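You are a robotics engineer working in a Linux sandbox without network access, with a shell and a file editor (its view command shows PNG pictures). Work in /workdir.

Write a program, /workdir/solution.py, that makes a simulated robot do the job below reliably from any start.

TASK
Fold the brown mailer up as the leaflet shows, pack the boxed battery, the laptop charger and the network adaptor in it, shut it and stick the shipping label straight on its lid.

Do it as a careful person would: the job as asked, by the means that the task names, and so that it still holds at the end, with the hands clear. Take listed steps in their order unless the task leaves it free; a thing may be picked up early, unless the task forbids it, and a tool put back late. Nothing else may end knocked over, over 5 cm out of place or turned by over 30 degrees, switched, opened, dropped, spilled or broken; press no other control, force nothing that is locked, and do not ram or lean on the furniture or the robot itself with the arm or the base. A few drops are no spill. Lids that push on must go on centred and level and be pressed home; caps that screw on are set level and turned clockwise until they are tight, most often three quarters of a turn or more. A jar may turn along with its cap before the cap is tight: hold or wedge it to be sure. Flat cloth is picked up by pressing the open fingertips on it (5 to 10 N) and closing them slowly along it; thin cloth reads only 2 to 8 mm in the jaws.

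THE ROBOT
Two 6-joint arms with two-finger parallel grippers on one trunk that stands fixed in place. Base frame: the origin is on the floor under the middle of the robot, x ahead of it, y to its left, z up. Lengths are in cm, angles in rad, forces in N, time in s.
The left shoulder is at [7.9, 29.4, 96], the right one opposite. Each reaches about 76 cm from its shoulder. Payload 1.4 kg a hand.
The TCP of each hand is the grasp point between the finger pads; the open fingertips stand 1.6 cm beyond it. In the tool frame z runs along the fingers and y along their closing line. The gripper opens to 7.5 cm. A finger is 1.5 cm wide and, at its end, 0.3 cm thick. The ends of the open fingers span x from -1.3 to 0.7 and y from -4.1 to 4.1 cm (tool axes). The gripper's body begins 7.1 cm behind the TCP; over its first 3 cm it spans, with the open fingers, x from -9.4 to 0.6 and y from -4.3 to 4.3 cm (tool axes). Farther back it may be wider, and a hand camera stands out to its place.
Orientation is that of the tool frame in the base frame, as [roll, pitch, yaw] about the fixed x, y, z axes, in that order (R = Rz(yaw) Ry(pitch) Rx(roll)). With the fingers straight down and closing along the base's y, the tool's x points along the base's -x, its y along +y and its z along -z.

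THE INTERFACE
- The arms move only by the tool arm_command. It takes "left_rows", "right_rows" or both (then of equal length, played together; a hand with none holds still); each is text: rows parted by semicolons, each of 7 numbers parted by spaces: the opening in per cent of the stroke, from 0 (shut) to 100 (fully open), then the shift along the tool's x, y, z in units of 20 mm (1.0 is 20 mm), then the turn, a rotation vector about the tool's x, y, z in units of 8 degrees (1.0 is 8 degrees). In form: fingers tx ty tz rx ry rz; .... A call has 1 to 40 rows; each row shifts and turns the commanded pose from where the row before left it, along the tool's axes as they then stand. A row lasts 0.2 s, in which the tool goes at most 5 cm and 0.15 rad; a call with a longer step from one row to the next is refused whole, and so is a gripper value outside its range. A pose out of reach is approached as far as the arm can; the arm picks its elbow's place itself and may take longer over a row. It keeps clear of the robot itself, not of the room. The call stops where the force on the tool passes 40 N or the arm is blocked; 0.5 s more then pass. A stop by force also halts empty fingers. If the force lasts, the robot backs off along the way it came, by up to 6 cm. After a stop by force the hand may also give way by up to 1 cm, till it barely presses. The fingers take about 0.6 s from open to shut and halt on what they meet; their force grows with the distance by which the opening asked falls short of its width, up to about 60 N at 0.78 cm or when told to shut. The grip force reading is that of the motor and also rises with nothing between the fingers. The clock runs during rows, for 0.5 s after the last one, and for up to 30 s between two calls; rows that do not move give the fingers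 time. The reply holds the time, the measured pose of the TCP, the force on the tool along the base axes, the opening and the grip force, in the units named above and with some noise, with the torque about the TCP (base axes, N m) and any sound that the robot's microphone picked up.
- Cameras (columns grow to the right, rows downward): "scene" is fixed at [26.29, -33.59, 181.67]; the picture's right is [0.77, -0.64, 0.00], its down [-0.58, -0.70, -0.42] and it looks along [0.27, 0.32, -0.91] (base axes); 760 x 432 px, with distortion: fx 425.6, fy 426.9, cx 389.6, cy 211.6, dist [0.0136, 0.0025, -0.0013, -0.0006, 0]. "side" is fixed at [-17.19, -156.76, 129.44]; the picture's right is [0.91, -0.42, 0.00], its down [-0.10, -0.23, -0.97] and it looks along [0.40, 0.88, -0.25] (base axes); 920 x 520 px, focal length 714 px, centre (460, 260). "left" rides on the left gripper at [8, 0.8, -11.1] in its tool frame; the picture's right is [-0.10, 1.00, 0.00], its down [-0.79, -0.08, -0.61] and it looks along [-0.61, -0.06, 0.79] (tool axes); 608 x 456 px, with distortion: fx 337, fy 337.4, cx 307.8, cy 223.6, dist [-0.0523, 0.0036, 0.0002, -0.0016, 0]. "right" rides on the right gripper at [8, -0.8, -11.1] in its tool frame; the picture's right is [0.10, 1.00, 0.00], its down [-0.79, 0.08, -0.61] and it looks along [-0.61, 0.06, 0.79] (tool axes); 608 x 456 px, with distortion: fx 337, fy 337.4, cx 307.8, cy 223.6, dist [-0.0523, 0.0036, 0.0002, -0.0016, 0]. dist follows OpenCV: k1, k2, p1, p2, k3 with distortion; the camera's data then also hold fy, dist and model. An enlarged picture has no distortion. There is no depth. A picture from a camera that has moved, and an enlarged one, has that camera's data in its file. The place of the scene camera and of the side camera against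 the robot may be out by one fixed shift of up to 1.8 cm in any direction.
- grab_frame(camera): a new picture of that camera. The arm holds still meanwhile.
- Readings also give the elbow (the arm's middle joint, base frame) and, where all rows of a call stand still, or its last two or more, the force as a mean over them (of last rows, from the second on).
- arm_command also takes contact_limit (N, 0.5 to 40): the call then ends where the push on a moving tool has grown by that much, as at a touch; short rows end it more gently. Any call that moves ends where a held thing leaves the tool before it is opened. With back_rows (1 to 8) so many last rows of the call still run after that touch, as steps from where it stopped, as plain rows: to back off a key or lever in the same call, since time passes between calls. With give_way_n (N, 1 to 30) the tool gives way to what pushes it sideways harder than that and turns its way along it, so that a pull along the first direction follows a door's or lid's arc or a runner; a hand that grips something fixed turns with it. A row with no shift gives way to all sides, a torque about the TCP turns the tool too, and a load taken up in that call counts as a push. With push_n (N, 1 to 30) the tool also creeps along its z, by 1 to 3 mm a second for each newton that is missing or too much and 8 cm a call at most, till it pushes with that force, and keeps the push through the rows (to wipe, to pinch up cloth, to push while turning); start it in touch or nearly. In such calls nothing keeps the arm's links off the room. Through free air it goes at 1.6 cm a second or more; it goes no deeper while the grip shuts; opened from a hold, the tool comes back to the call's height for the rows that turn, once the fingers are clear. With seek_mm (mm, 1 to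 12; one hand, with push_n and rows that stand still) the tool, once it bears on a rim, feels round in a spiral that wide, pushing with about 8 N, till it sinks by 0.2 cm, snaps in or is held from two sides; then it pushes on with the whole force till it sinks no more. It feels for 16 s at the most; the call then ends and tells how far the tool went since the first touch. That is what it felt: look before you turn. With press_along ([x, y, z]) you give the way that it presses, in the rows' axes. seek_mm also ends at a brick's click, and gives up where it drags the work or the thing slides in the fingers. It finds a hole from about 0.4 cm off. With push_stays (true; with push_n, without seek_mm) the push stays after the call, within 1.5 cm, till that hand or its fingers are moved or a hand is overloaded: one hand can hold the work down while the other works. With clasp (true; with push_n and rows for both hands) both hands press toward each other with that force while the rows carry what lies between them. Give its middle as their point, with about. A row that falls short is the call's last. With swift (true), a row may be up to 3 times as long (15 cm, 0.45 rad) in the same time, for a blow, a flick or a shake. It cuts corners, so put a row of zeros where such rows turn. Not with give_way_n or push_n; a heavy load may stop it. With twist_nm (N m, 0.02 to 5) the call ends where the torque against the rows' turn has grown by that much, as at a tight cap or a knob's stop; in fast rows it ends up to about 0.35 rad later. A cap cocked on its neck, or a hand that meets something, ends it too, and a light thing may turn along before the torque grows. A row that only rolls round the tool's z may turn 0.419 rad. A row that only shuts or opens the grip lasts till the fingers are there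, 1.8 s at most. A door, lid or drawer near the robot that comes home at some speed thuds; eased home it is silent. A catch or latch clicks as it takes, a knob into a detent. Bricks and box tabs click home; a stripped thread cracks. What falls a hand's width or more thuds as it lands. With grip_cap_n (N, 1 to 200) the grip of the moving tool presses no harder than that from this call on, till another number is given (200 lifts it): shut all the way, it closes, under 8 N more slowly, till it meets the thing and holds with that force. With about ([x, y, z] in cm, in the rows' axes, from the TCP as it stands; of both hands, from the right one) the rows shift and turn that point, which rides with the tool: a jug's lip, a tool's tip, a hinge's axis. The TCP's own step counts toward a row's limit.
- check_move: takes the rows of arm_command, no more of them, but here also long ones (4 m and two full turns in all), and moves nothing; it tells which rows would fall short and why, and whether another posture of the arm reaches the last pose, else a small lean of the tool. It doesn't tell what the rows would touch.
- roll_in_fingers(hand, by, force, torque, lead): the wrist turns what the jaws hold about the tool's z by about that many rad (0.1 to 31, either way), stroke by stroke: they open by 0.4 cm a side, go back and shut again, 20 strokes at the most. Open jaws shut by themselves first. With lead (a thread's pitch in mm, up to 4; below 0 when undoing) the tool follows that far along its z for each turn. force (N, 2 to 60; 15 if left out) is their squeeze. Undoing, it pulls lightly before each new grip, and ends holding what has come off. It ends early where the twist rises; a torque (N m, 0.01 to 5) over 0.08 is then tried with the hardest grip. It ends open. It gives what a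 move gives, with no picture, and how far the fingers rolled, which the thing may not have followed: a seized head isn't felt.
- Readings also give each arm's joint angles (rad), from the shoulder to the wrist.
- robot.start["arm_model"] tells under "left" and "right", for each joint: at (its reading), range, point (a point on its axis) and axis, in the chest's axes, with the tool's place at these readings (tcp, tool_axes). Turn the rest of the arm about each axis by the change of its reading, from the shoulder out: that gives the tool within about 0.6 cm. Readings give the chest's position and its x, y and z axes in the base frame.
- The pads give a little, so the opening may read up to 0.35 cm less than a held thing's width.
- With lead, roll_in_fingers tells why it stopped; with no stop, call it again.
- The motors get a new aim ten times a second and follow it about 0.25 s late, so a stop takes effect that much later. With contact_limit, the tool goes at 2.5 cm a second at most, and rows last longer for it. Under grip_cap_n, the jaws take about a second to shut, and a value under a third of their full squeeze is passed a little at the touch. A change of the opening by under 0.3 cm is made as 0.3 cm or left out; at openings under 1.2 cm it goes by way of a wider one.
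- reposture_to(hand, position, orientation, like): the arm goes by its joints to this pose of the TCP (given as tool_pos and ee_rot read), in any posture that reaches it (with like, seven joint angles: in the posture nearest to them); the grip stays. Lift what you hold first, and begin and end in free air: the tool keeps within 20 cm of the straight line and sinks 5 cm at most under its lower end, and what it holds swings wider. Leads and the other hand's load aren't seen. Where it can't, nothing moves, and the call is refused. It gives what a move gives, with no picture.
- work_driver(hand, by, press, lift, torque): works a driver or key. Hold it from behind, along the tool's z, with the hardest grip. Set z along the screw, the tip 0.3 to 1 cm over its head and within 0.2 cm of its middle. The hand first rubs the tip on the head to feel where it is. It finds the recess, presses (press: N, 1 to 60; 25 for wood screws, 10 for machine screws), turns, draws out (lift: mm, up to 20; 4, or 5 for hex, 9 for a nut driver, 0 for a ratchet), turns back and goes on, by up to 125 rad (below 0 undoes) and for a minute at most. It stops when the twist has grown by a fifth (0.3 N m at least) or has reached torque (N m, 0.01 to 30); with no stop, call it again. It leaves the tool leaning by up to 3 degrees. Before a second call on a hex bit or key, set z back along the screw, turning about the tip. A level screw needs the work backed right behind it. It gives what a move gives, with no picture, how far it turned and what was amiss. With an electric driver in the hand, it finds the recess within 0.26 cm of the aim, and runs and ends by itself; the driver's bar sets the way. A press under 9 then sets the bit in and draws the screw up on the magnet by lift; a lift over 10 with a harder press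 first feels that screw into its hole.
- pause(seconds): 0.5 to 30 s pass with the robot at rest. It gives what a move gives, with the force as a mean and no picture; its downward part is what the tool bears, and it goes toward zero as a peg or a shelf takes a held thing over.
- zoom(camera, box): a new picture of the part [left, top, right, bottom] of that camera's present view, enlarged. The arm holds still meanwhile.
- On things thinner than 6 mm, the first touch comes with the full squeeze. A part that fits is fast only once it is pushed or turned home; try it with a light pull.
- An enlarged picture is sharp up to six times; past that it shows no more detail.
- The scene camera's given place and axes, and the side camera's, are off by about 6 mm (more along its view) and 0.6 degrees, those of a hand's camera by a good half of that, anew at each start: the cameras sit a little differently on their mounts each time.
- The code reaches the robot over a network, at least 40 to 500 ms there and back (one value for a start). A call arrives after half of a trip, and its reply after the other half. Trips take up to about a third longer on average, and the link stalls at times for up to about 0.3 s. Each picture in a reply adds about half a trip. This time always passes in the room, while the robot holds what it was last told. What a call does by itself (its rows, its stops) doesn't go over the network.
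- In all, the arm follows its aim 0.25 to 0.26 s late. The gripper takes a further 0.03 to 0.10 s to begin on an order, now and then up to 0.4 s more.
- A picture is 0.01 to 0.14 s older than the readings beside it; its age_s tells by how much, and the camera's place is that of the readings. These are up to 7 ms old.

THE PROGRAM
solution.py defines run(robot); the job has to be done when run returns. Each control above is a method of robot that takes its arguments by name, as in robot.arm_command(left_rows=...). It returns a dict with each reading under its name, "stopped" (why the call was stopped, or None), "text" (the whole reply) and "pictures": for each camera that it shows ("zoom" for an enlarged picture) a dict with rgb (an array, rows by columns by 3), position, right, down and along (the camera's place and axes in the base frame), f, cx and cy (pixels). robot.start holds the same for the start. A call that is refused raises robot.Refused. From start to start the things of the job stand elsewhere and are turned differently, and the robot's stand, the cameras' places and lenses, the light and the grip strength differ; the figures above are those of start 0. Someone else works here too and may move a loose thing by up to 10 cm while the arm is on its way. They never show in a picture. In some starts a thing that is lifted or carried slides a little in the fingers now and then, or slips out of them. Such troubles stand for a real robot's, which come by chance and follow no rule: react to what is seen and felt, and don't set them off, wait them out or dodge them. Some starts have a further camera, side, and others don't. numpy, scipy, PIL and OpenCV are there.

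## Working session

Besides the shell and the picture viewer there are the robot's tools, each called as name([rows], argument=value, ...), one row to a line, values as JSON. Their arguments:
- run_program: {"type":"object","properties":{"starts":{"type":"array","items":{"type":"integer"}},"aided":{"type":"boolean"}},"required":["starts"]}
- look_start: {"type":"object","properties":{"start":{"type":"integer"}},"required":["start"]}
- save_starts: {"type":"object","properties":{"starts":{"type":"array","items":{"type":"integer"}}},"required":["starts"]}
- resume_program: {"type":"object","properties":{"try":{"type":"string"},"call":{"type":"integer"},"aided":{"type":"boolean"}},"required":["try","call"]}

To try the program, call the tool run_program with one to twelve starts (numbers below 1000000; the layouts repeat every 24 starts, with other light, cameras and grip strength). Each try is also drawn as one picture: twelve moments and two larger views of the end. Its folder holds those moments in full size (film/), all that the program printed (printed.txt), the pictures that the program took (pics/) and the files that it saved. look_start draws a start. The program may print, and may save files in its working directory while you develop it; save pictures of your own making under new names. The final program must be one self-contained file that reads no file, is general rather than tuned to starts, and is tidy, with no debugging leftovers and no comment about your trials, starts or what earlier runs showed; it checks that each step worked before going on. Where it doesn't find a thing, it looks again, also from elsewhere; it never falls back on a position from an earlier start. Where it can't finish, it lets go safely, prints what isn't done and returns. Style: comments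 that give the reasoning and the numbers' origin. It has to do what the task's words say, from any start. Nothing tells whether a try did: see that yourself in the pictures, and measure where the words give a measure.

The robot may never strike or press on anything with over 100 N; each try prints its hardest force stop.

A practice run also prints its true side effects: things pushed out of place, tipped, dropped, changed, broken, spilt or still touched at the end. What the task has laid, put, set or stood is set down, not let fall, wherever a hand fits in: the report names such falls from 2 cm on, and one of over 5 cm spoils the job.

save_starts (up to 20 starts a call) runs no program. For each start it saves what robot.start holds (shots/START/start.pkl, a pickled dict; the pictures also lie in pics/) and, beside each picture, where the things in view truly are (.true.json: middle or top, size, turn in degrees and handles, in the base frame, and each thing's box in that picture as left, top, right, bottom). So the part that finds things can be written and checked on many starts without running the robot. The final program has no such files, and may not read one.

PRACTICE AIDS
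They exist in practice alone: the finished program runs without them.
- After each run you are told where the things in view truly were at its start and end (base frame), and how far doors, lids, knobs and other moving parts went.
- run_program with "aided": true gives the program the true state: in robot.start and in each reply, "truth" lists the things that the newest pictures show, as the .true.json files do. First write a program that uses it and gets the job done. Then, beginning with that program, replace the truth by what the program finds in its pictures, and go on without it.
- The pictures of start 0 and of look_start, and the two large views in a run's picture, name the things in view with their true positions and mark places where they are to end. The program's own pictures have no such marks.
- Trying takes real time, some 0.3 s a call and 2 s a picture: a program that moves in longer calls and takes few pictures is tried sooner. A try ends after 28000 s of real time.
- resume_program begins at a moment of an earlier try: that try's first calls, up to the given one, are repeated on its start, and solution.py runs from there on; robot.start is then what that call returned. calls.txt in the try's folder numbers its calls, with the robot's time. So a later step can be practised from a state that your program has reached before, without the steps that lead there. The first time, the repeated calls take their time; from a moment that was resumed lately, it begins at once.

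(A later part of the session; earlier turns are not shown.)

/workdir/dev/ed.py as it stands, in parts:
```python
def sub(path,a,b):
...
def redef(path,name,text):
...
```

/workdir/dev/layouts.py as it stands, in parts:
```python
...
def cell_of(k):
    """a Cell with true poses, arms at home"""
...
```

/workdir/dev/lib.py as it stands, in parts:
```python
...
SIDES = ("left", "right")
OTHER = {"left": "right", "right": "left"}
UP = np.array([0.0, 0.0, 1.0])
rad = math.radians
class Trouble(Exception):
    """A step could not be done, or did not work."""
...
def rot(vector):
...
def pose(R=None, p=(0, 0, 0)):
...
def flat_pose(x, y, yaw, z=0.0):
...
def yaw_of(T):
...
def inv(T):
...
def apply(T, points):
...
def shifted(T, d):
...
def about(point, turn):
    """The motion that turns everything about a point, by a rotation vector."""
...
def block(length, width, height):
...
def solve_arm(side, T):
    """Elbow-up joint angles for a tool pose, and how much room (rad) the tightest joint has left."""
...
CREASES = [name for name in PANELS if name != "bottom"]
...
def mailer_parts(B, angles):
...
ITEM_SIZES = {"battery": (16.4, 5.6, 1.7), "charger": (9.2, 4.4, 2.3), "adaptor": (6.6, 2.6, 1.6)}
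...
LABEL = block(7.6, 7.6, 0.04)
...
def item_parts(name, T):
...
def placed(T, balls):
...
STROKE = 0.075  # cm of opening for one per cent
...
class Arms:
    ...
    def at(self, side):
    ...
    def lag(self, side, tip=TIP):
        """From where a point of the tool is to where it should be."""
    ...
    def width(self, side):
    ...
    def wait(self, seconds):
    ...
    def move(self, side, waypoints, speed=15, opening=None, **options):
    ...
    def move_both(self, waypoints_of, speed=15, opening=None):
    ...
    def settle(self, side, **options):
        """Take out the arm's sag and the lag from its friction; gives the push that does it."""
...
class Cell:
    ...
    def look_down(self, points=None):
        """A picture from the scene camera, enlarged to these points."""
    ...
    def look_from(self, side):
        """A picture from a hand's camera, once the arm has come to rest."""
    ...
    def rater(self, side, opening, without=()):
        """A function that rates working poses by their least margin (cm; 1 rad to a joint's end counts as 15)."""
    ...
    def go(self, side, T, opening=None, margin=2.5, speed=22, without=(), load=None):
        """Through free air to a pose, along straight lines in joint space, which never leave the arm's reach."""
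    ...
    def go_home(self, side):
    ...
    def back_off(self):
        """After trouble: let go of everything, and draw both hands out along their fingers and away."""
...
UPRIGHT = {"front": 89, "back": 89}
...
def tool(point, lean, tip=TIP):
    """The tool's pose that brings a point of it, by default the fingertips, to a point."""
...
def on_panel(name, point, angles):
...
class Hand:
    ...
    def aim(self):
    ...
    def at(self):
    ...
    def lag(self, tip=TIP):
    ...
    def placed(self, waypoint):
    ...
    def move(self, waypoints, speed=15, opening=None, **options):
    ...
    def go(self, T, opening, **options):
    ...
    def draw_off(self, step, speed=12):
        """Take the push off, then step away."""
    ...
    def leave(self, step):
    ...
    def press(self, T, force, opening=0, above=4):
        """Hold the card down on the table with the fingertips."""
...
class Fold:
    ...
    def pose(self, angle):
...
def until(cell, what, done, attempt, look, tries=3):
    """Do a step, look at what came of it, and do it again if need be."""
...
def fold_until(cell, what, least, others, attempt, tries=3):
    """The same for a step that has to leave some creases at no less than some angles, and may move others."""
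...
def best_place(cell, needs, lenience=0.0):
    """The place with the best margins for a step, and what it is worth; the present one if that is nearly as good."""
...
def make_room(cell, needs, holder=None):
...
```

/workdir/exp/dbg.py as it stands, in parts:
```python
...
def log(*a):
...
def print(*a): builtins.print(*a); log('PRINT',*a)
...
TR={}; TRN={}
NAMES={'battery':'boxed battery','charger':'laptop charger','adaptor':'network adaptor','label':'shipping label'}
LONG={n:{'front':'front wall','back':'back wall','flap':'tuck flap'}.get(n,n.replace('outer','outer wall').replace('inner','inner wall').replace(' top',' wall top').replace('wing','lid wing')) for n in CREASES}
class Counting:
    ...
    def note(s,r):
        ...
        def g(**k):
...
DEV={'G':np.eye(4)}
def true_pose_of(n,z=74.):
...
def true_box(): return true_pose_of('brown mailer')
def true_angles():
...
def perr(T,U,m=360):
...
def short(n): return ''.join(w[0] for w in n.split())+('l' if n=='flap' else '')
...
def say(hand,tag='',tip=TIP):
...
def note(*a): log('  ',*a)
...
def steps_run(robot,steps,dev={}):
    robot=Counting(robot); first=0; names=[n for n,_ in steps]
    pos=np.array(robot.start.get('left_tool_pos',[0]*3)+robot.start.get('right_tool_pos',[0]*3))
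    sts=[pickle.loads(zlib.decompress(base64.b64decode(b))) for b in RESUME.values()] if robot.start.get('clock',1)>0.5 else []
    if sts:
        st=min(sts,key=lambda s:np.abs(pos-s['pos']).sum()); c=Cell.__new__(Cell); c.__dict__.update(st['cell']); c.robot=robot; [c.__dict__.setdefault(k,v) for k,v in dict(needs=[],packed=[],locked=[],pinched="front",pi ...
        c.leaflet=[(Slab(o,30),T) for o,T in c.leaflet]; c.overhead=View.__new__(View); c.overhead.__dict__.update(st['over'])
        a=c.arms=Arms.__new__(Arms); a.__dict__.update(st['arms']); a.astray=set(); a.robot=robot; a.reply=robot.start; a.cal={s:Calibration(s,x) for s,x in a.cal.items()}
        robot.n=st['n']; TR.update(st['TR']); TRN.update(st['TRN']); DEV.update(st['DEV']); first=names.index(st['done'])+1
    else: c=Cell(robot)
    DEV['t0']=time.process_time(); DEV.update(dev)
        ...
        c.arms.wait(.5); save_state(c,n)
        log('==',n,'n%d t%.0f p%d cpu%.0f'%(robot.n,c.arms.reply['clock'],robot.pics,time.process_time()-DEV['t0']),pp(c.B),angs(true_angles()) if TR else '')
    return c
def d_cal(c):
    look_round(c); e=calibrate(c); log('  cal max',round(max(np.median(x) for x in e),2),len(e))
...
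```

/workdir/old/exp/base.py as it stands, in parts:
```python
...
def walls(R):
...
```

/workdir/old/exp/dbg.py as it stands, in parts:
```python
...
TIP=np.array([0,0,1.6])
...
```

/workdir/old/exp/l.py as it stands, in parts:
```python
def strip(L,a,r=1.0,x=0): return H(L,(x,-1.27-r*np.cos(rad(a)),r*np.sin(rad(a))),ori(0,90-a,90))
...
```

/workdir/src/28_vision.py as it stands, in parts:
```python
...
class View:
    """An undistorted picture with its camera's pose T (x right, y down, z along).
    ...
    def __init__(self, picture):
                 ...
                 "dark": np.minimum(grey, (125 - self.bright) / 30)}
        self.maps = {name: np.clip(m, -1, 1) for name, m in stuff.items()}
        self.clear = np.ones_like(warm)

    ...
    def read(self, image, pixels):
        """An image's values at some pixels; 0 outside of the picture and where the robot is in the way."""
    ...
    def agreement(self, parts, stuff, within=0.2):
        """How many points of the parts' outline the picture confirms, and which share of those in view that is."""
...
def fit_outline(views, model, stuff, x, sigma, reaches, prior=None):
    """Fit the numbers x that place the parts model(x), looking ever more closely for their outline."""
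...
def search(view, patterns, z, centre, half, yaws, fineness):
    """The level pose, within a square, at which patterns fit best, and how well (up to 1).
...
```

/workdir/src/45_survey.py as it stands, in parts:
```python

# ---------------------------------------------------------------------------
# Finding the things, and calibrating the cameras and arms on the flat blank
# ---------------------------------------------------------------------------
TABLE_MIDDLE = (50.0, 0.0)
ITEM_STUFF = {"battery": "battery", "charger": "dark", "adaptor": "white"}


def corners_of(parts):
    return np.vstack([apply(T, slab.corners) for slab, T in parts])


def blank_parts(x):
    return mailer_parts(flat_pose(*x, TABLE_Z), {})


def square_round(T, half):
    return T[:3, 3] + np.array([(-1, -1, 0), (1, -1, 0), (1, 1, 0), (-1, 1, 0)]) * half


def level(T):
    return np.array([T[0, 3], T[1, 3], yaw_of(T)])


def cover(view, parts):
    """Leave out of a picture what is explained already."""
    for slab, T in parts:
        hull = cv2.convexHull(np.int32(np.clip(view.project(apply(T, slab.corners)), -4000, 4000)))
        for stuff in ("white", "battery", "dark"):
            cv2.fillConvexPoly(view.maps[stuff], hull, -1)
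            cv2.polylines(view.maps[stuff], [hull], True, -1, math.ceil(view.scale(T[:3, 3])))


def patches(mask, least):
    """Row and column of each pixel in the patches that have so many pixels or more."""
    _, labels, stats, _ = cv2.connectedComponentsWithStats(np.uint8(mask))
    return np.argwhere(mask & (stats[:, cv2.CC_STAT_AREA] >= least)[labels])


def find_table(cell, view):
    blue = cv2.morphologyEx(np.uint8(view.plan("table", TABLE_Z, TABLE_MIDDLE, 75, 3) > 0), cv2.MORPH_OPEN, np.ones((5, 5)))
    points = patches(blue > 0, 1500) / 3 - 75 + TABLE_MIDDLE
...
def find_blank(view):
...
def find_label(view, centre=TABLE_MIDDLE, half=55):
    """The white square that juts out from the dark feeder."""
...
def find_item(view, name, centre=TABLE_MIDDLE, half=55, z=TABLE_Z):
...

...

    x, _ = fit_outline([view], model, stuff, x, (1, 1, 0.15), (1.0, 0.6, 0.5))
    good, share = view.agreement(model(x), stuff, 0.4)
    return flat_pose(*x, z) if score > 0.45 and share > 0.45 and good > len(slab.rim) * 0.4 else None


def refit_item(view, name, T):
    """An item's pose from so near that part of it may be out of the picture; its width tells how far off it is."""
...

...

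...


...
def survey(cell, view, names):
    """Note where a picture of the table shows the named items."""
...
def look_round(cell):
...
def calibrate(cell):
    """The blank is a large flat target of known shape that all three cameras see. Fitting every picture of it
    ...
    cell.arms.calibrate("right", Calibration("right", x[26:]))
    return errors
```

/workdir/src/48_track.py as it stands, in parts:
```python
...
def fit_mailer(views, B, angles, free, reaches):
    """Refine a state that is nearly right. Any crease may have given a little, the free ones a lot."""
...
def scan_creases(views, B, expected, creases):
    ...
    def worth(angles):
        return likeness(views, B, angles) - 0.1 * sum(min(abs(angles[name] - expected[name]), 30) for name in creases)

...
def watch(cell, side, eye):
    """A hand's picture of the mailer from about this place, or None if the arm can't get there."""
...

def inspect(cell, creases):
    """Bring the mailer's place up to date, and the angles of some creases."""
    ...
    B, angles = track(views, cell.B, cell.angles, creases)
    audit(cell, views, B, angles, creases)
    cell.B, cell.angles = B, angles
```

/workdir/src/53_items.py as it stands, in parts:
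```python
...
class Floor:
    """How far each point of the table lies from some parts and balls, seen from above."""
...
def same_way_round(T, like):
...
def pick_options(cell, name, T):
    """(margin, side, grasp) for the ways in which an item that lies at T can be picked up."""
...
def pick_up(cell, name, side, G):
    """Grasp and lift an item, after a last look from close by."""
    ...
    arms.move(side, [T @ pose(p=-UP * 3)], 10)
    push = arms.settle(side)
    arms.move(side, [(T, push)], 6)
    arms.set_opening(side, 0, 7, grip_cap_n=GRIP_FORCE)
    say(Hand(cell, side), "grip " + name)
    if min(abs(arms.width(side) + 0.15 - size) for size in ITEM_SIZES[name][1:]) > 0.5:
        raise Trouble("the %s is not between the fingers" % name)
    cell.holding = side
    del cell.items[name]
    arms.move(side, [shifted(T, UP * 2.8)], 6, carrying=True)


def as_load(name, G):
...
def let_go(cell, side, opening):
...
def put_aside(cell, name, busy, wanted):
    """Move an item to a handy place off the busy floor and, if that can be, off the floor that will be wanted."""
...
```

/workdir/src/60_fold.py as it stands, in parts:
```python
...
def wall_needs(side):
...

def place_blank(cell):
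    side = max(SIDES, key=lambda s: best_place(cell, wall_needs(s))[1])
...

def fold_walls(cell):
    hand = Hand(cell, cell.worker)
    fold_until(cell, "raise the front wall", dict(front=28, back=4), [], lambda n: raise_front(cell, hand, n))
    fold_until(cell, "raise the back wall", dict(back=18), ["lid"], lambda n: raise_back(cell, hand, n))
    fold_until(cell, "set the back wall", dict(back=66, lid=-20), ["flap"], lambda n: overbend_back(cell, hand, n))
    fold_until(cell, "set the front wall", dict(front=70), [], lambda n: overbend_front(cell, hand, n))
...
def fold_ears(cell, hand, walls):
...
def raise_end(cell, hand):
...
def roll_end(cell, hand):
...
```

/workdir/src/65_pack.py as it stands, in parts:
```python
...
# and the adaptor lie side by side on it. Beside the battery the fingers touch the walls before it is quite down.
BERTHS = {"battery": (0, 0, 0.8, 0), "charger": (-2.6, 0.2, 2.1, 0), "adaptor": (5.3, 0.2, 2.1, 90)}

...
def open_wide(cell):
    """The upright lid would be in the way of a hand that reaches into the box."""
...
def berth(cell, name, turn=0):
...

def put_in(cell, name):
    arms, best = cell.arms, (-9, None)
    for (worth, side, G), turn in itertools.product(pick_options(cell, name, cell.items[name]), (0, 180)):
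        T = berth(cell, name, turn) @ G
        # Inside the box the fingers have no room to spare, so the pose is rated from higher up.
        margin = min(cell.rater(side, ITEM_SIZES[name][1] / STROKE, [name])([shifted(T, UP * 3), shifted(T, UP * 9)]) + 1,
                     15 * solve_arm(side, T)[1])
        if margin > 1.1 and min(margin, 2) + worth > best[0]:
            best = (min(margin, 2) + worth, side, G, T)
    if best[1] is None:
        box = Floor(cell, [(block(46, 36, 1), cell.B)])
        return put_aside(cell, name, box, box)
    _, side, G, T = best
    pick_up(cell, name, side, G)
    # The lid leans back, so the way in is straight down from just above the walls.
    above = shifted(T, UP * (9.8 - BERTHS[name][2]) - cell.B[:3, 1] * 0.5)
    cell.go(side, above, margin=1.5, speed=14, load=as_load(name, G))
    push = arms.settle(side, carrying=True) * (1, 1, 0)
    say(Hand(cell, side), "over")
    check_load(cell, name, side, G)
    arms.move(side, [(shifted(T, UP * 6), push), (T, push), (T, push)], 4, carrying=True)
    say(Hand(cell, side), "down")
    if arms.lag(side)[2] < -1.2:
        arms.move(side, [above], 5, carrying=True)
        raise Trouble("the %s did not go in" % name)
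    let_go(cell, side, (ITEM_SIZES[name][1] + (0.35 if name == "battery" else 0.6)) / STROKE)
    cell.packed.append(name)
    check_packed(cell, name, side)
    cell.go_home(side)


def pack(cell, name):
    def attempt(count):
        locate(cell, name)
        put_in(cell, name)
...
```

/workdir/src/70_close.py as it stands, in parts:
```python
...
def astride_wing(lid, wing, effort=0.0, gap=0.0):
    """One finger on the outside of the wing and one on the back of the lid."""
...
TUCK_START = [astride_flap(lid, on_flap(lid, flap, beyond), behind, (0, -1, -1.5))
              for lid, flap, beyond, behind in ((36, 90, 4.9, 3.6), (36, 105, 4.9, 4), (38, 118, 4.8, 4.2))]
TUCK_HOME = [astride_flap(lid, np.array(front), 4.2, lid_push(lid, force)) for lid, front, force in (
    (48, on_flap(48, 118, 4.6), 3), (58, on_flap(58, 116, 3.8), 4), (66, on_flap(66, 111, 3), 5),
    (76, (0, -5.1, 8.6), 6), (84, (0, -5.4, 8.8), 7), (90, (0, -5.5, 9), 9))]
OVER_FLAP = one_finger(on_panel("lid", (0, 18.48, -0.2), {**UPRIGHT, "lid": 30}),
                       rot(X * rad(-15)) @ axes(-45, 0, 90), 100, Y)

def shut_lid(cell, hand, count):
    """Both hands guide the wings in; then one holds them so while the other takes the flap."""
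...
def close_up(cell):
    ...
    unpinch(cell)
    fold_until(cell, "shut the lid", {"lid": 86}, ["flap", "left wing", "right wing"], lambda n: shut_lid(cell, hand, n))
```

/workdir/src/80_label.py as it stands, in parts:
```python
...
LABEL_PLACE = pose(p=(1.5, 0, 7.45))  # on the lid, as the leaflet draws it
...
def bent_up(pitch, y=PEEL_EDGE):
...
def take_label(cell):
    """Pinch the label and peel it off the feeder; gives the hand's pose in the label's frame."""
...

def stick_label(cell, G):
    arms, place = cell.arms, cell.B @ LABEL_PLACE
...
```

View /workdir/pics/sheet.png

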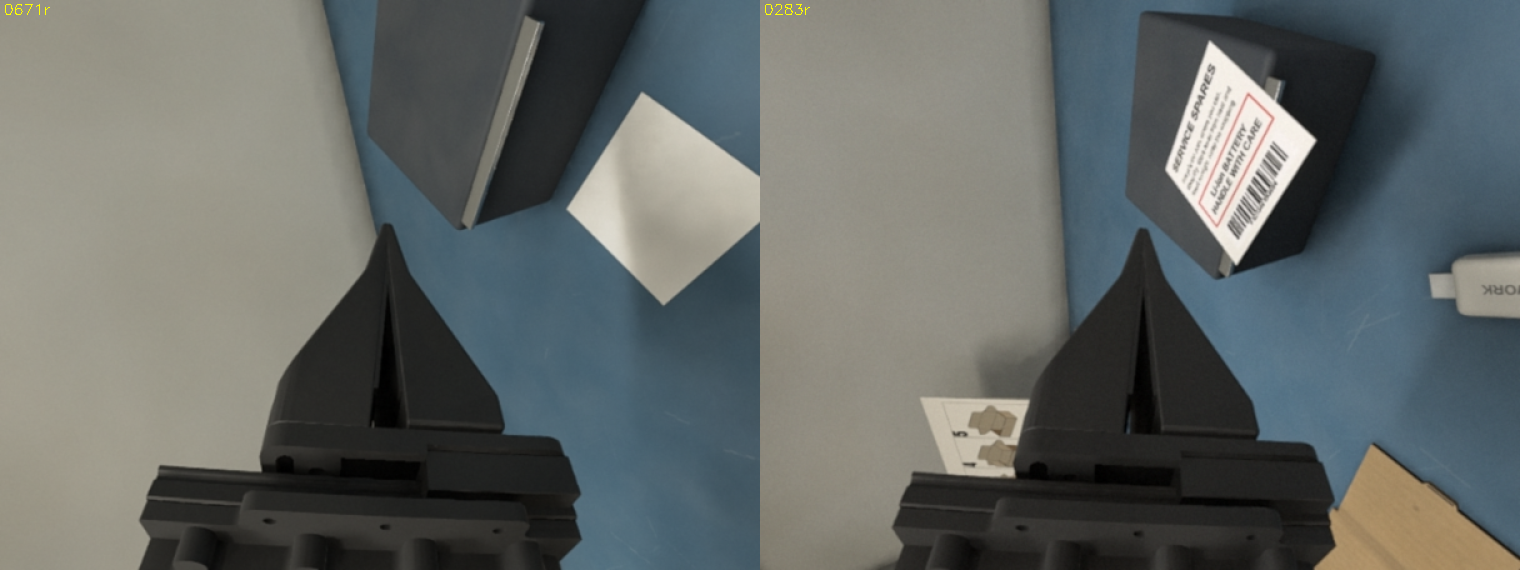

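```bash
cd /workdir; cat > /tmp/e.py <<'E'
from ed import *
sub('src/28_vision.py','''        self.maps = {name: np.clip(m, -1, 1) for name, m in stuff.items()}
''','''        stuff["thing"] = -np.maximum(stuff["brown"], stuff["table"])
        self.maps = {name: np.clip(m, -1, 1) for name, m in stuff.items()}
        # Print, and the blur between the battery's white and its blue, would pass for edges.
        for name in ("thing", "battery"):
            self.maps[name] = cv2.morphologyEx(self.maps[name], cv2.MORPH_CLOSE, np.ones((4, 4)) if 0 else np.ones((5, 5)))
'''.replace('np.ones((4, 4)) if 0 else ',''))
sub('src/45_survey.py','''    x, _ = fit_outline([view], model, stuff, x, (1, 1, 0.15), (1.0, 0.6, 0.5))
    good, share = view.agreement(model(x), stuff, 0.4)
''','''    x, _ = fit_outline([view], model, "thing", x, (1, 1, 0.15), (1.5, 1.0, 0.6, 0.5))
    good, share = view.agreement(model(x), "thing", 0.4)
''')
redef('src/45_survey.py','refit_item','''def refit_item(views, name, T):
    """An item's pose from pictures that may show only a part of it; T itself if they show too little."""
    def model(x):
        return item_parts(name, T @ pose(rot([0, x[3], x[4]]), x[:3]))

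    x, _ = fit_outline(views, model, "thing", np.zeros(5), (1.2, 0.6, 0.3, 0.04, 0.05), (2.0, 1.2, 0.8, 0.5, 0.3))
    seen = sum(view.agreement(model(x), "thing", 0.25)[0] for view in views)
    return T @ flat_pose(x[0], x[1], x[4]) if seen > 8 else T
''')
sub('src/48_track.py','- 0.1 * sum(','- 0.25 * sum(')
sub('src/48_track.py','''def inspect(cell, creases):''','''def views_of_load(cell, side, eye):
    """Pictures of what one hand holds over the mailer, from above and from the other hand.
    Each is put right by the mailer in it, so no error of a camera or an arm is left between the two."""
    views = [cell.look_down(square_round(cell.B @ pose(p=UP * 8), 17)), watch(cell, OTHER[side], eye)]
    cell.go_home(OTHER[side])
    views = [view for view in views if view is not None]
    for view in views:
        view.T = cell.B @ inv(fit_mailer([view], cell.B, cell.angles, (), (1.2, 0.6, 0.4))[0]) @ view.T
    return views


def inspect(cell, creases):''')
sub('src/48_track.py','''    audit(cell, views, B, angles, creases)
''','''    audit(cell, views, B, angles, creases)
    if sum(view.agreement(mailer_parts(B, angles), "brown", 0.5)[0] for view in views) < 25:
        raise Trouble("the mailer does not look as it should")
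''')
sub('src/53_items.py','''    push = arms.settle(side)
    arms.move(side, [(T, push)], 6)
''','''    push = arms.settle(side)
    view = cell.look_from(side)
    audit_item(cell, "pick", [view], name, cell.items[name], refit_item([view], name, cell.items[name]))
    T = refit_item([view], name, cell.items[name]) @ G
    arms.move(side, [(T @ pose(p=-UP * 3), push)] * 2 + [(T, push)], 6)
    if arms.lag(side)[2] < -0.9:
        raise Trouble("a finger has come down on the %s" % name)
''')
redef('src/65_pack.py','put_in','''def put_in(cell, name):
    arms, best = cell.arms, (-9, None)
    for (worth, side, G), turn in itertools.product(pick_options(cell, name, cell.items[name]), (0, 180)):
        goal = berth(cell, name, turn)
        # Inside the box the fingers have no room to spare, so the pose is rated from higher up.
        rate = cell.rater(side, ITEM_SIZES[name][1] / STROKE, [name])
        margin = min(rate([shifted(goal @ G, UP * 3), shifted(goal @ G, UP * 9)]) + 1, 15 * solve_arm(side, goal @ G)[1])
        if margin > 1.1 and min(margin, 2) + worth > best[0]:
            best = (min(margin, 2) + worth, side, G, goal)
    if best[1] is None:
        box = Floor(cell, [(block(46, 36, 1), cell.B)])
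        return put_aside(cell, name, box, box)
    _, side, G, goal = best
    pick_up(cell, name, side, G)
    # The lid leans back, so the way in is straight down from just above the walls.
    up = UP * (9.8 - BERTHS[name][2])
    cell.go(side, shifted(goal @ G, up), margin=1.5, speed=14, load=as_load(name, G))
    push = arms.settle(side, carrying=True) * (1, 1, 0)
    # The lid's wings come down on the battery unless it lies within 0.8 cm of the middle.
    views = views_of_load(cell, side, (12, -20, 30))
    held = refit_item(views, name, arms.at(side) @ inv(G))
    audit_item(cell, "load", views, name, arms.at(side) @ inv(G), held)
    T = goal @ inv(held) @ arms.at(side)
    arms.move(side, [(shifted(T, up), push)] * 2 + [(shifted(T, UP * 3), push)], 4, carrying=True)
    push = arms.settle(side, carrying=True) * (1, 1, 0) if arms.lag(side)[2] > -1.2 else push
    arms.move(side, [(T, push)] * 2, 4, carrying=True)
    say(Hand(cell, side), "down")
    if arms.lag(side)[2] < -1.2 or arms.width(side) < 1:
        arms.move(side, [shifted(T, up)], 5, carrying=True)
        raise Trouble("the %s did not go in" % name)
    let_go(cell, side, (ITEM_SIZES[name][1] + (0.35 if name == "battery" else 0.6)) / STROKE)
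    cell.packed.append(name)
    cell.go_home(side)
''')
sub('src/65_pack.py','"adaptor": (5.3, 0.2, 2.1, 90)','"adaptor": (5.3, 0.4, 2.1, 90)')
redef('src/70_close.py','shut_lid','''def guide_wings(cell):
    """Both hands hold the wings in and bring the lid forward until they are between the end walls."""
    hands, lid = {s: Hand(cell, s) for s in SIDES}, cell.angles["lid"]

    def both(waypoints, speed):
        cell.arms.move_both(lambda s: [hands[s].placed(w) for w in waypoints], speed)

    near, _, opening = astride_wing(lid, 80, 0, 0.8)
    for hand in hands.values():
        hand.go(shifted(near, (8, 0, 2.4)), opening)
    both([shifted(near, (1.5, 0, 0.45))], 10)
    both([astride_wing(lid, 82, 0.5, 0.6), astride_wing(lid, 98, 1, 0.3)], 4)
    both([astride_wing(a, 98, 1) for a in np.linspace(lid, 36, 4)[1:]], 4)


def leave_wing(hand):
    hand.move([hand.aim], opening=100)
    hand.draw_off(hand.aim[:3, 2] * -8)


def shut_lid(cell, hand, count):
    lid = cell.angles["lid"]
    if lid > 62:
        # The flap is in already, and friction holds the lid short of home.
        hand.press(tool(on_panel("lid", (0, 19.5, -0.2), {**UPRIGHT, "lid": lid}), (-15, 10, 45)), 12)
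        hand.move([(tool((0, -2.4, 7.4), (-15, 10, 45)), -(12 + 4 * count) * UP)], 3)
    else:
        if lid < 36:
            guide_wings(cell)
            leave_wing(hand)
            hand.move([shifted(OVER_FLAP, (9, 0, 6))])
        else:
            hand.go(shifted(OVER_FLAP, (9, 0, 6)), 100)
        hand.move([shifted(OVER_FLAP, (3, 0, 4)), OVER_FLAP])
        hand.move(TUCK_START, 4)
        if lid < 36:
            leave_wing(hand.other)
        hand.move(TUCK_HOME, 4)
    cell.arms.wait(3)
    say(hand, "home")
    cell.angles.update({"lid": 91, "flap": 90, "left wing": 90, "right wing": 90})
    hand.leave(UP * 8)
''')
sub('src/70_close.py','''    fold_until(cell, "shut the lid", {"lid": 86}, ["flap", "left wing", "right wing"], lambda n: shut_lid(cell, hand, n))''',
'''    until(cell, "shut the lid", lambda: cell.angles["lid"] > 85, lambda n: shut_lid(cell, hand, n),
          lambda: inspect(cell, ["lid", "flap", "left wing", "right wing"]), 4)''')
sub('src/60_fold.py','dict(back=66, lid=-20), ["flap"]','dict(back=66, lid=-20), ["flap", "left back ear", "right back ear"]')
redef('src/60_fold.py','place_blank','')
sub('src/60_fold.py','''    hand = Hand(cell, cell.worker)
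''','''    hand = Hand(cell, max(SIDES, key=lambda side: best_place(cell, wall_needs(side))[1]))
    make_room(cell, wall_needs(hand.side))
''')
s=open('/workdir/src/80_label.py').read()
s=s[:s.index('def stick_label')]+'''def label_in_hand(cell, G):
    """The hand's true pose in the frame of the label that it holds over the lid, where the label droops a little."""
    views, L, pinch_point = views_of_load(cell, "right", (22, 2, 32)), cell.arms.at("right") @ inv(G), apply(G, TIP)

    def model(x):
        return [(LABEL, L @ shifted(about(pinch_point, x[3:]), x[:3]))]

    x, _ = fit_outline(views, model, "white", np.zeros(6), (0.6, 0.6, 0.4, 0.2, 0.15, 0.08), (2.0, 1.2, 0.8, 0.5, 0.3))
    audit_label(cell, views, L, G, x, [view.agreement(model(x), "white", 0.3) for view in views])
    if sum(view.agreement(model(x), "white", 0.3)[0] for view in views) < 12:
        return None
    return inv(shifted(about(pinch_point, UP * x[5]), (x[0], x[1], 0))) @ G


def lay_label(cell, G):
    """Carry the label to the lid and stick it there; does nothing but that trip if the hand turns out to be empty."""
    arms, place = cell.arms, cell.B @ LABEL_PLACE
    # Held straight, the label comes down far edge first, so that is where it has to be aimed.
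    slanting = place @ bent_up(25, 3.8)
    cell.go("right", shifted(slanting @ G, UP * 4), speed=12, load=placed(inv(G), np.insert(LABEL.rim, 3, 1, axis=1)))
    push = arms.settle("right")
    G = label_in_hand(cell, G)
    if G is None:
        raise Trouble("the label is not in the hand")
    arms.move("right", [(shifted(slanting @ G, UP * 2.5), push)], 5)
    push = arms.settle("right")
    arms.move("right", [(slanting @ G, push)] + [(shifted(place @ bent_up(pitch) @ G, UP * 0.3), push)
                                                 for pitch in (30, 40, 50, 58)], 4)
    T = place @ bent_up(58) @ G
    arms.move("right", [(T, push), (T, -7 * UP)], 3)
    arms.wait(2)
    say(Hand(cell, "right"), "laid")
    # The lower finger is drawn out from under the glue, along the strip.
    off = shifted(T, T[:3, 1] * np.sign(T[2, 1]) * 0.4)
    arms.move("right", [T, (off, None, 14), off, off])
    arms.move("right", [off @ pose(p=-UP * 5)], 3)


def label_on_lid(cell):
    """Where the label lies on the lid (x, y and turn from its proper place), or None."""
    inspect(cell, [])
    place = cell.B @ LABEL_PLACE
    view = cell.look_down(square_round(place, 14))
    x, score = search(view, [("white", [LABEL.outline])], place[2, 3], place[:2, 3], 6,
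                      yaw_of(place) + np.radians(np.arange(-44, 45, 4)), 3)
    x, _ = fit_outline([view], lambda y: [(LABEL, flat_pose(*y, place[2, 3]))], "white", x, (1, 1, 0.1), (0.9, 0.5, 0.4))
    note("on lid", level(inv(place) @ flat_pose(*x)) * (1, 1, 57.3), "%.2f" % score)
    return level(inv(place) @ flat_pose(*x)) if score > 0.4 else None


def press_label(cell, L):
    """Press it on all over, from the middle out, so that nothing is pushed into a ridge."""
    spots = [L @ tool((x, y, 0), (-15, 10, 45)) for x, y in itertools.product((0, 2.5, -2.5), (0, 2.5, -2.6))]
    cell.go("right", shifted(spots[0], UP * 4), 0)
    for T in spots:
        cell.arms.move("right", [shifted(T, UP * 2), T, (T, -9 * UP), (T, -9 * UP), T, shifted(T, UP * 2)], 8)


def stick_label(cell):
    for _ in range(4):
        try:
            lay_label(cell, take_label(cell))
        except Trouble as trouble:
            note("again", trouble)
            cell.back_off()
        error = label_on_lid(cell)
        if error is not None:
            break
        cell.label = find_label(cell.look_down(square_round(cell.label, 24)), cell.label[:2, 3], 13)
        if cell.label is None:
            raise Trouble("the label is neither on the feeder nor on the lid")
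    else:
        raise Trouble("could not take the label")
    press_label(cell, cell.B @ LABEL_PLACE @ flat_pose(*error))
    error = label_on_lid(cell)
    # The lid is 1.9 cm deeper than the label.
    if error is None or abs(error[1]) > 1.3 or abs(error[2]) > rad(8):
        raise Trouble("the label is not straight on the lid")
'''
open('/workdir/src/80_label.py','w').write(s)
open('/workdir/src/90_run.py','w').write('''

# ---------------------------------------------------------------------------
# The job
# ---------------------------------------------------------------------------
def get_ready(cell):
    for tries_left in (2, 1, 0):
        try:
            look_round(cell)
            calibrate(cell)
            # With the scene camera put right, everything is measured again.
            return look_round(cell)
        except Trouble as trouble:
            note("again", trouble)
            if not tries_left:
                raise
            cell.back_off()


def fold_in_ears(cell):
    fold_ears(cell, Hand(cell, "left"), ("front", "back"))
    fold_ears(cell, Hand(cell, "right"), ("back", "front"))


def fold_ends(cell):
    """A locked end makes the mailer too stiff to get under the other one, so both are raised first."""
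    for side in ("right", "left"):
        raise_end(cell, Hand(cell, side))
    for side in ("left", "right"):
        roll_end(cell, Hand(cell, side))


def pack_all(cell):
    open_wide(cell)
    for name in BERTHS:
        pack(cell, name)


STEPS = {"find the things": get_ready, "fold up the front and back walls": fold_walls, "fold in the ears": fold_in_ears,
         "fold and lock the end walls": fold_ends, "pack the three items": pack_all, "shut the mailer": close_up,
         "stick on the label": stick_label}


def run(robot):
    cell, todo = Cell(robot), list(STEPS)
    try:
        while todo:
            STEPS[todo[0]](cell)
            del todo[0]
    except (Trouble, robot.Refused) as trouble:
        print("Stopped: %s. Not done: %s." % (trouble, "; ".join(todo)))
        cell.back_off()
    else:
        print("The mailer is folded, packed, shut and labelled.")
''')
E
cd dev; PYTHONPATH=. python3 /tmp/e.py; cd ..; cat dev/ed.py; cat > exp/trk.py <<'E'
def dump(v):
    p=dict(v.pic); p['rgb']=cv2.imencode('.jpg',p['rgb'],[cv2.IMWRITE_JPEG_QUALITY,97,cv2.IMWRITE_JPEG_SAMPLING_FACTOR,cv2.IMWRITE_JPEG_SAMPLING_FACTOR_444])[1]
    return dict(cam='scene' if hasattr(v,'whole') else 'hand',pic=p,T=v.T,clear=np.packbits(v.clear>0))
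_vi=View.__init__
def _init(s,p): _vi(s,p); s.pic=p
View.__init__=_init
def save(c,tag,**k): pickle.dump(k,open('%s_%04d.pkl'%(tag,c.robot.n),'wb'))
def audit(c,views,B,A,creases):
    Bt,At=(true_box(),true_angles()) if TR else (B,A); age={n:c.robot.n-TRN.get(LONG[n],0) for n in CREASES}
    save(c,'ins',views=[dump(v) for v in views],B0=c.B,A0=dict(c.angles),creases=list(creases),B=Bt,A=At,age=age,pinching=c.pinching,packed=list(c.packed))
    ok=lambda n:n in At and (age[n]<14 or n in('front','back'))
    e=inv(Bt)@B; m=inv(c.B)@B
    log('  see',c.robot.n,*(['moved',perr(B,c.B)] if np.linalg.norm(m[:2,3])>1.2 or abs(yaw_of(m))>.06 else []),*(['ERR',perr(B,Bt)] if np.linalg.norm(e[:2,3])>.65 or abs(yaw_of(e))>.03 else []),*(['tilt',TR['brown mailer']['tilt']] if TR and TR['brown mailer']['tilt']>1 else []),
        ' '.join('%s%.0f'%(short(n),A[n])+('/%.0f'%At[n] if ok(n) and abs(At[n]-A[n])>5 else '') for n in CREASES if n in creases or ok(n) and abs(At[n]-A[n])>16))
def item_true(name):
    t=TR[NAMES[name]]; return DEV['G']@flat_pose(*t['centre'][:2],rad(t['yaw']),t['centre'][2]-ITEM_SIZES[name][2]/2)
def item_in_box(name):
    t=TR[NAMES[name]]; return '%s %s y%.0f t%.0f'%(name[0],apply(inv(true_box())@DEV['G'],t['centre']),(t['yaw']-TR['brown mailer']['yaw']+90)%180-90,t['tilt'])
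def audit_item(c,tag,views,name,N,E):
    T=item_true(name) if TR else E
    if TR and tag=='load': T=c.B@inv(true_box())@T
    save(c,tag,views=[dump(v) for v in views],name=name,N=N,T=T,B=c.B,A=dict(c.angles))
    log('  ',tag,name,len(views),'est',perr(E,N),'true',perr(T,N,180))
def audit_label(c,views,L,G,x,ag):
    t=TR.get('shipping label'); save(c,'label',views=[dump(v) for v in views],L=L,G=G,t=t,gauge=DEV['G'],B=c.B,A=dict(c.angles),Bt=true_box() if TR else c.B)
    log('  held',x*(1,1,1,57.3,57.3,57.3),[int(a[0]) for a in ag],*([apply(inv(L)@c.B@inv(true_box())@DEV['G'],t['centre']),'yaw %.1f'%(t['yaw']-TR['brown mailer']['yaw']-math.degrees(yaw_of(inv(c.B)@L))),t['tilt']] if t else []))
E
cat > exp/a.py <<'E'
def d_ready(c):
    get_ready(c)
    if TR:
        DEV['G']=c.B@inv(true_box())
        log('  edge %.1f'%c.table[0],*['%s %s;'%(n[0],perr(T,true_pose_of(n),180)) for n,T in c.items.items()],perr(c.label,true_pose_of('label')))
def d_pack(c):
    pack_all(c)
    if TR: log('  packed',*map(item_in_box,ITEM_SIZES))
def d_label(c):
    try: stick_label(c)
    finally:
        t=TR.get('shipping label')
        if t: log('  label',apply(inv(true_box())@DEV['G'],t['centre']),'%.1f'%(t['yaw']-TR['brown mailer']['yaw']),t['tilt'],np.array(t['foot_top_z'])-74)
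def run(robot):
    steps_run(robot,[('ready',d_ready),('walls',fold_walls),('ears',fold_in_ears),('ends',fold_ends),('pack',d_pack),('close',close_up),('label',d_label)],dict(peek=0))
E
sed -i 's/^def d_cal(c):/def d_cal_old(c):/' exp/dbg.py; sed -i "s/angs(true_angles()) if TR else '')\$/'')/" exp/dbg.py; sed -i 's/    return errors$//' src/45_survey.py; python3 build.py exp/dbg.py exp/trk.py exp/a.py; cat > dev/t5.py <<'E'
from layouts import *
E={}
for k in range(24):
    c=cell_of(k); Tt=dict(c.items); L=c.label; v=c.look_down(); c.items={}; g=find_blank(v); G=g@inv(c.B) if g is not None else np.eye(4)
    l=find_label(v); c.label=l if l is not None else L; survey(c,v,ITEM_SIZES); row=[]
    for n in ITEM_SIZES:
        if n in c.items and n in Tt: d=inv(G@Tt[n])@same_way_round(c.items[n],Tt[n]); E.setdefault(n,[]).append(level(d)*(1,1,57.3)); row.append('%s %s'%(n[0],(level(d)*(1,1,57.3)).round(1)) if np.linalg.norm(d[:2,3])>1 else '')
        else: row.append(n+' MISSING')
    print(k,'blank?' if g is None else '',*row,'label?' if l is None else (level(inv(G@L)@l).round(1) if np.linalg.norm((inv(G@L)@l)[:2,3])>1.5 else ''))
for n in E: print(n,np.median(np.abs(E[n]),0))
E
dev/py dev/t5.py
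```

```text
def sub(path,a,b):
    path='/workdir/'+path; s=open(path).read(); assert s.count(a)==1,(path,s.count(a),a); open(path,'w').write(s.replace(a,b))
def redef(path,name,text):
    import re
    path='/workdir/'+path; s=open(path).read(); m=re.search(r'^def %s\(.*?(?=^\S|\Z)'%name,s,re.S|re.M) if False else None
    i=s.index('def %s('%name); j=re.search(r'\n\n\n(?=\S)|\Z',s[i:]).start()+i
    open(path,'w').write(s[:i]+text.strip('\n')+(s[j:] if j<len(s) else '\n'))
0  b [ 1.2 -1.  -0.9] charger MISSING  
1  battery MISSING charger MISSING adaptor MISSING 
2     
3     
4  battery MISSING charger MISSING adaptor MISSING 
5   charger MISSING  
6     
7     
8   c [ -3.6  42.9 -13.4]  
9   charger MISSING  
10     
11   charger MISSING adaptor MISSING 
12     
13  battery MISSING  adaptor MISSING 
14  battery MISSING charger MISSING adaptor MISSING 
15    adaptor MISSING 
16     
17     
18  battery MISSING charger MISSING adaptor MISSING label?
19     
20     
21     
22   charger MISSING  
23   charger MISSING  
battery [0.38 0.17 0.86]
adaptor [0.32 0.24 0.48]
charger [0.29 0.32 0.62]
```

```bash
cd /workdir; ls; wc -l src/* exp/dbg.py exp/trk.py exp/a.py; cat build.py
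```

```text
build.py
dev
exp
old
pics
runs
shots
solution.py
src
start0
   210 src/10_geom.py
    82 src/20_mailer.py
    65 src/25_body.py
   180 src/28_vision.py
   181 src/30_motion.py
   162 src/40_cell.py
   230 src/45_survey.py
   128 src/48_track.py
   164 src/50_hand.py
   187 src/53_items.py
   169 src/56_place.py
   352 src/60_fold.py
    79 src/65_pack.py
   152 src/70_close.py
   153 src/80_label.py
    54 src/90_run.py
    84 exp/dbg.py
    26 exp/trk.py
    15 exp/a.py
  2673 total
import sys,glob,base64,pickle,zlib
txt=''.join(open(p).read() for p in sorted(glob.glob('/workdir/src/*.py')))
open('/workdir/dev/lib.py','w').write(txt)
for e in sys.argv[1:]:
    if ':' in e:
        r,s=e.split(':'); r,*k=r.split('.'); d=glob.glob('/workdir/runs/%03d_start%s'%(int(r),k[0] if k else '*'))[0]; b=open(f'{d}/state_{s}.pkl','rb').read()
        txt+='\nRESUME[%r]=%r\n'%(e,base64.b64encode(zlib.compress(b))); print('resume',d.split('/')[-1],'call',pickle.loads(b)['n'])
    else: txt+='\n\n'+open(e).read()
open('/workdir/solution.py','w').write(txt); compile(txt,'s','exec')
```

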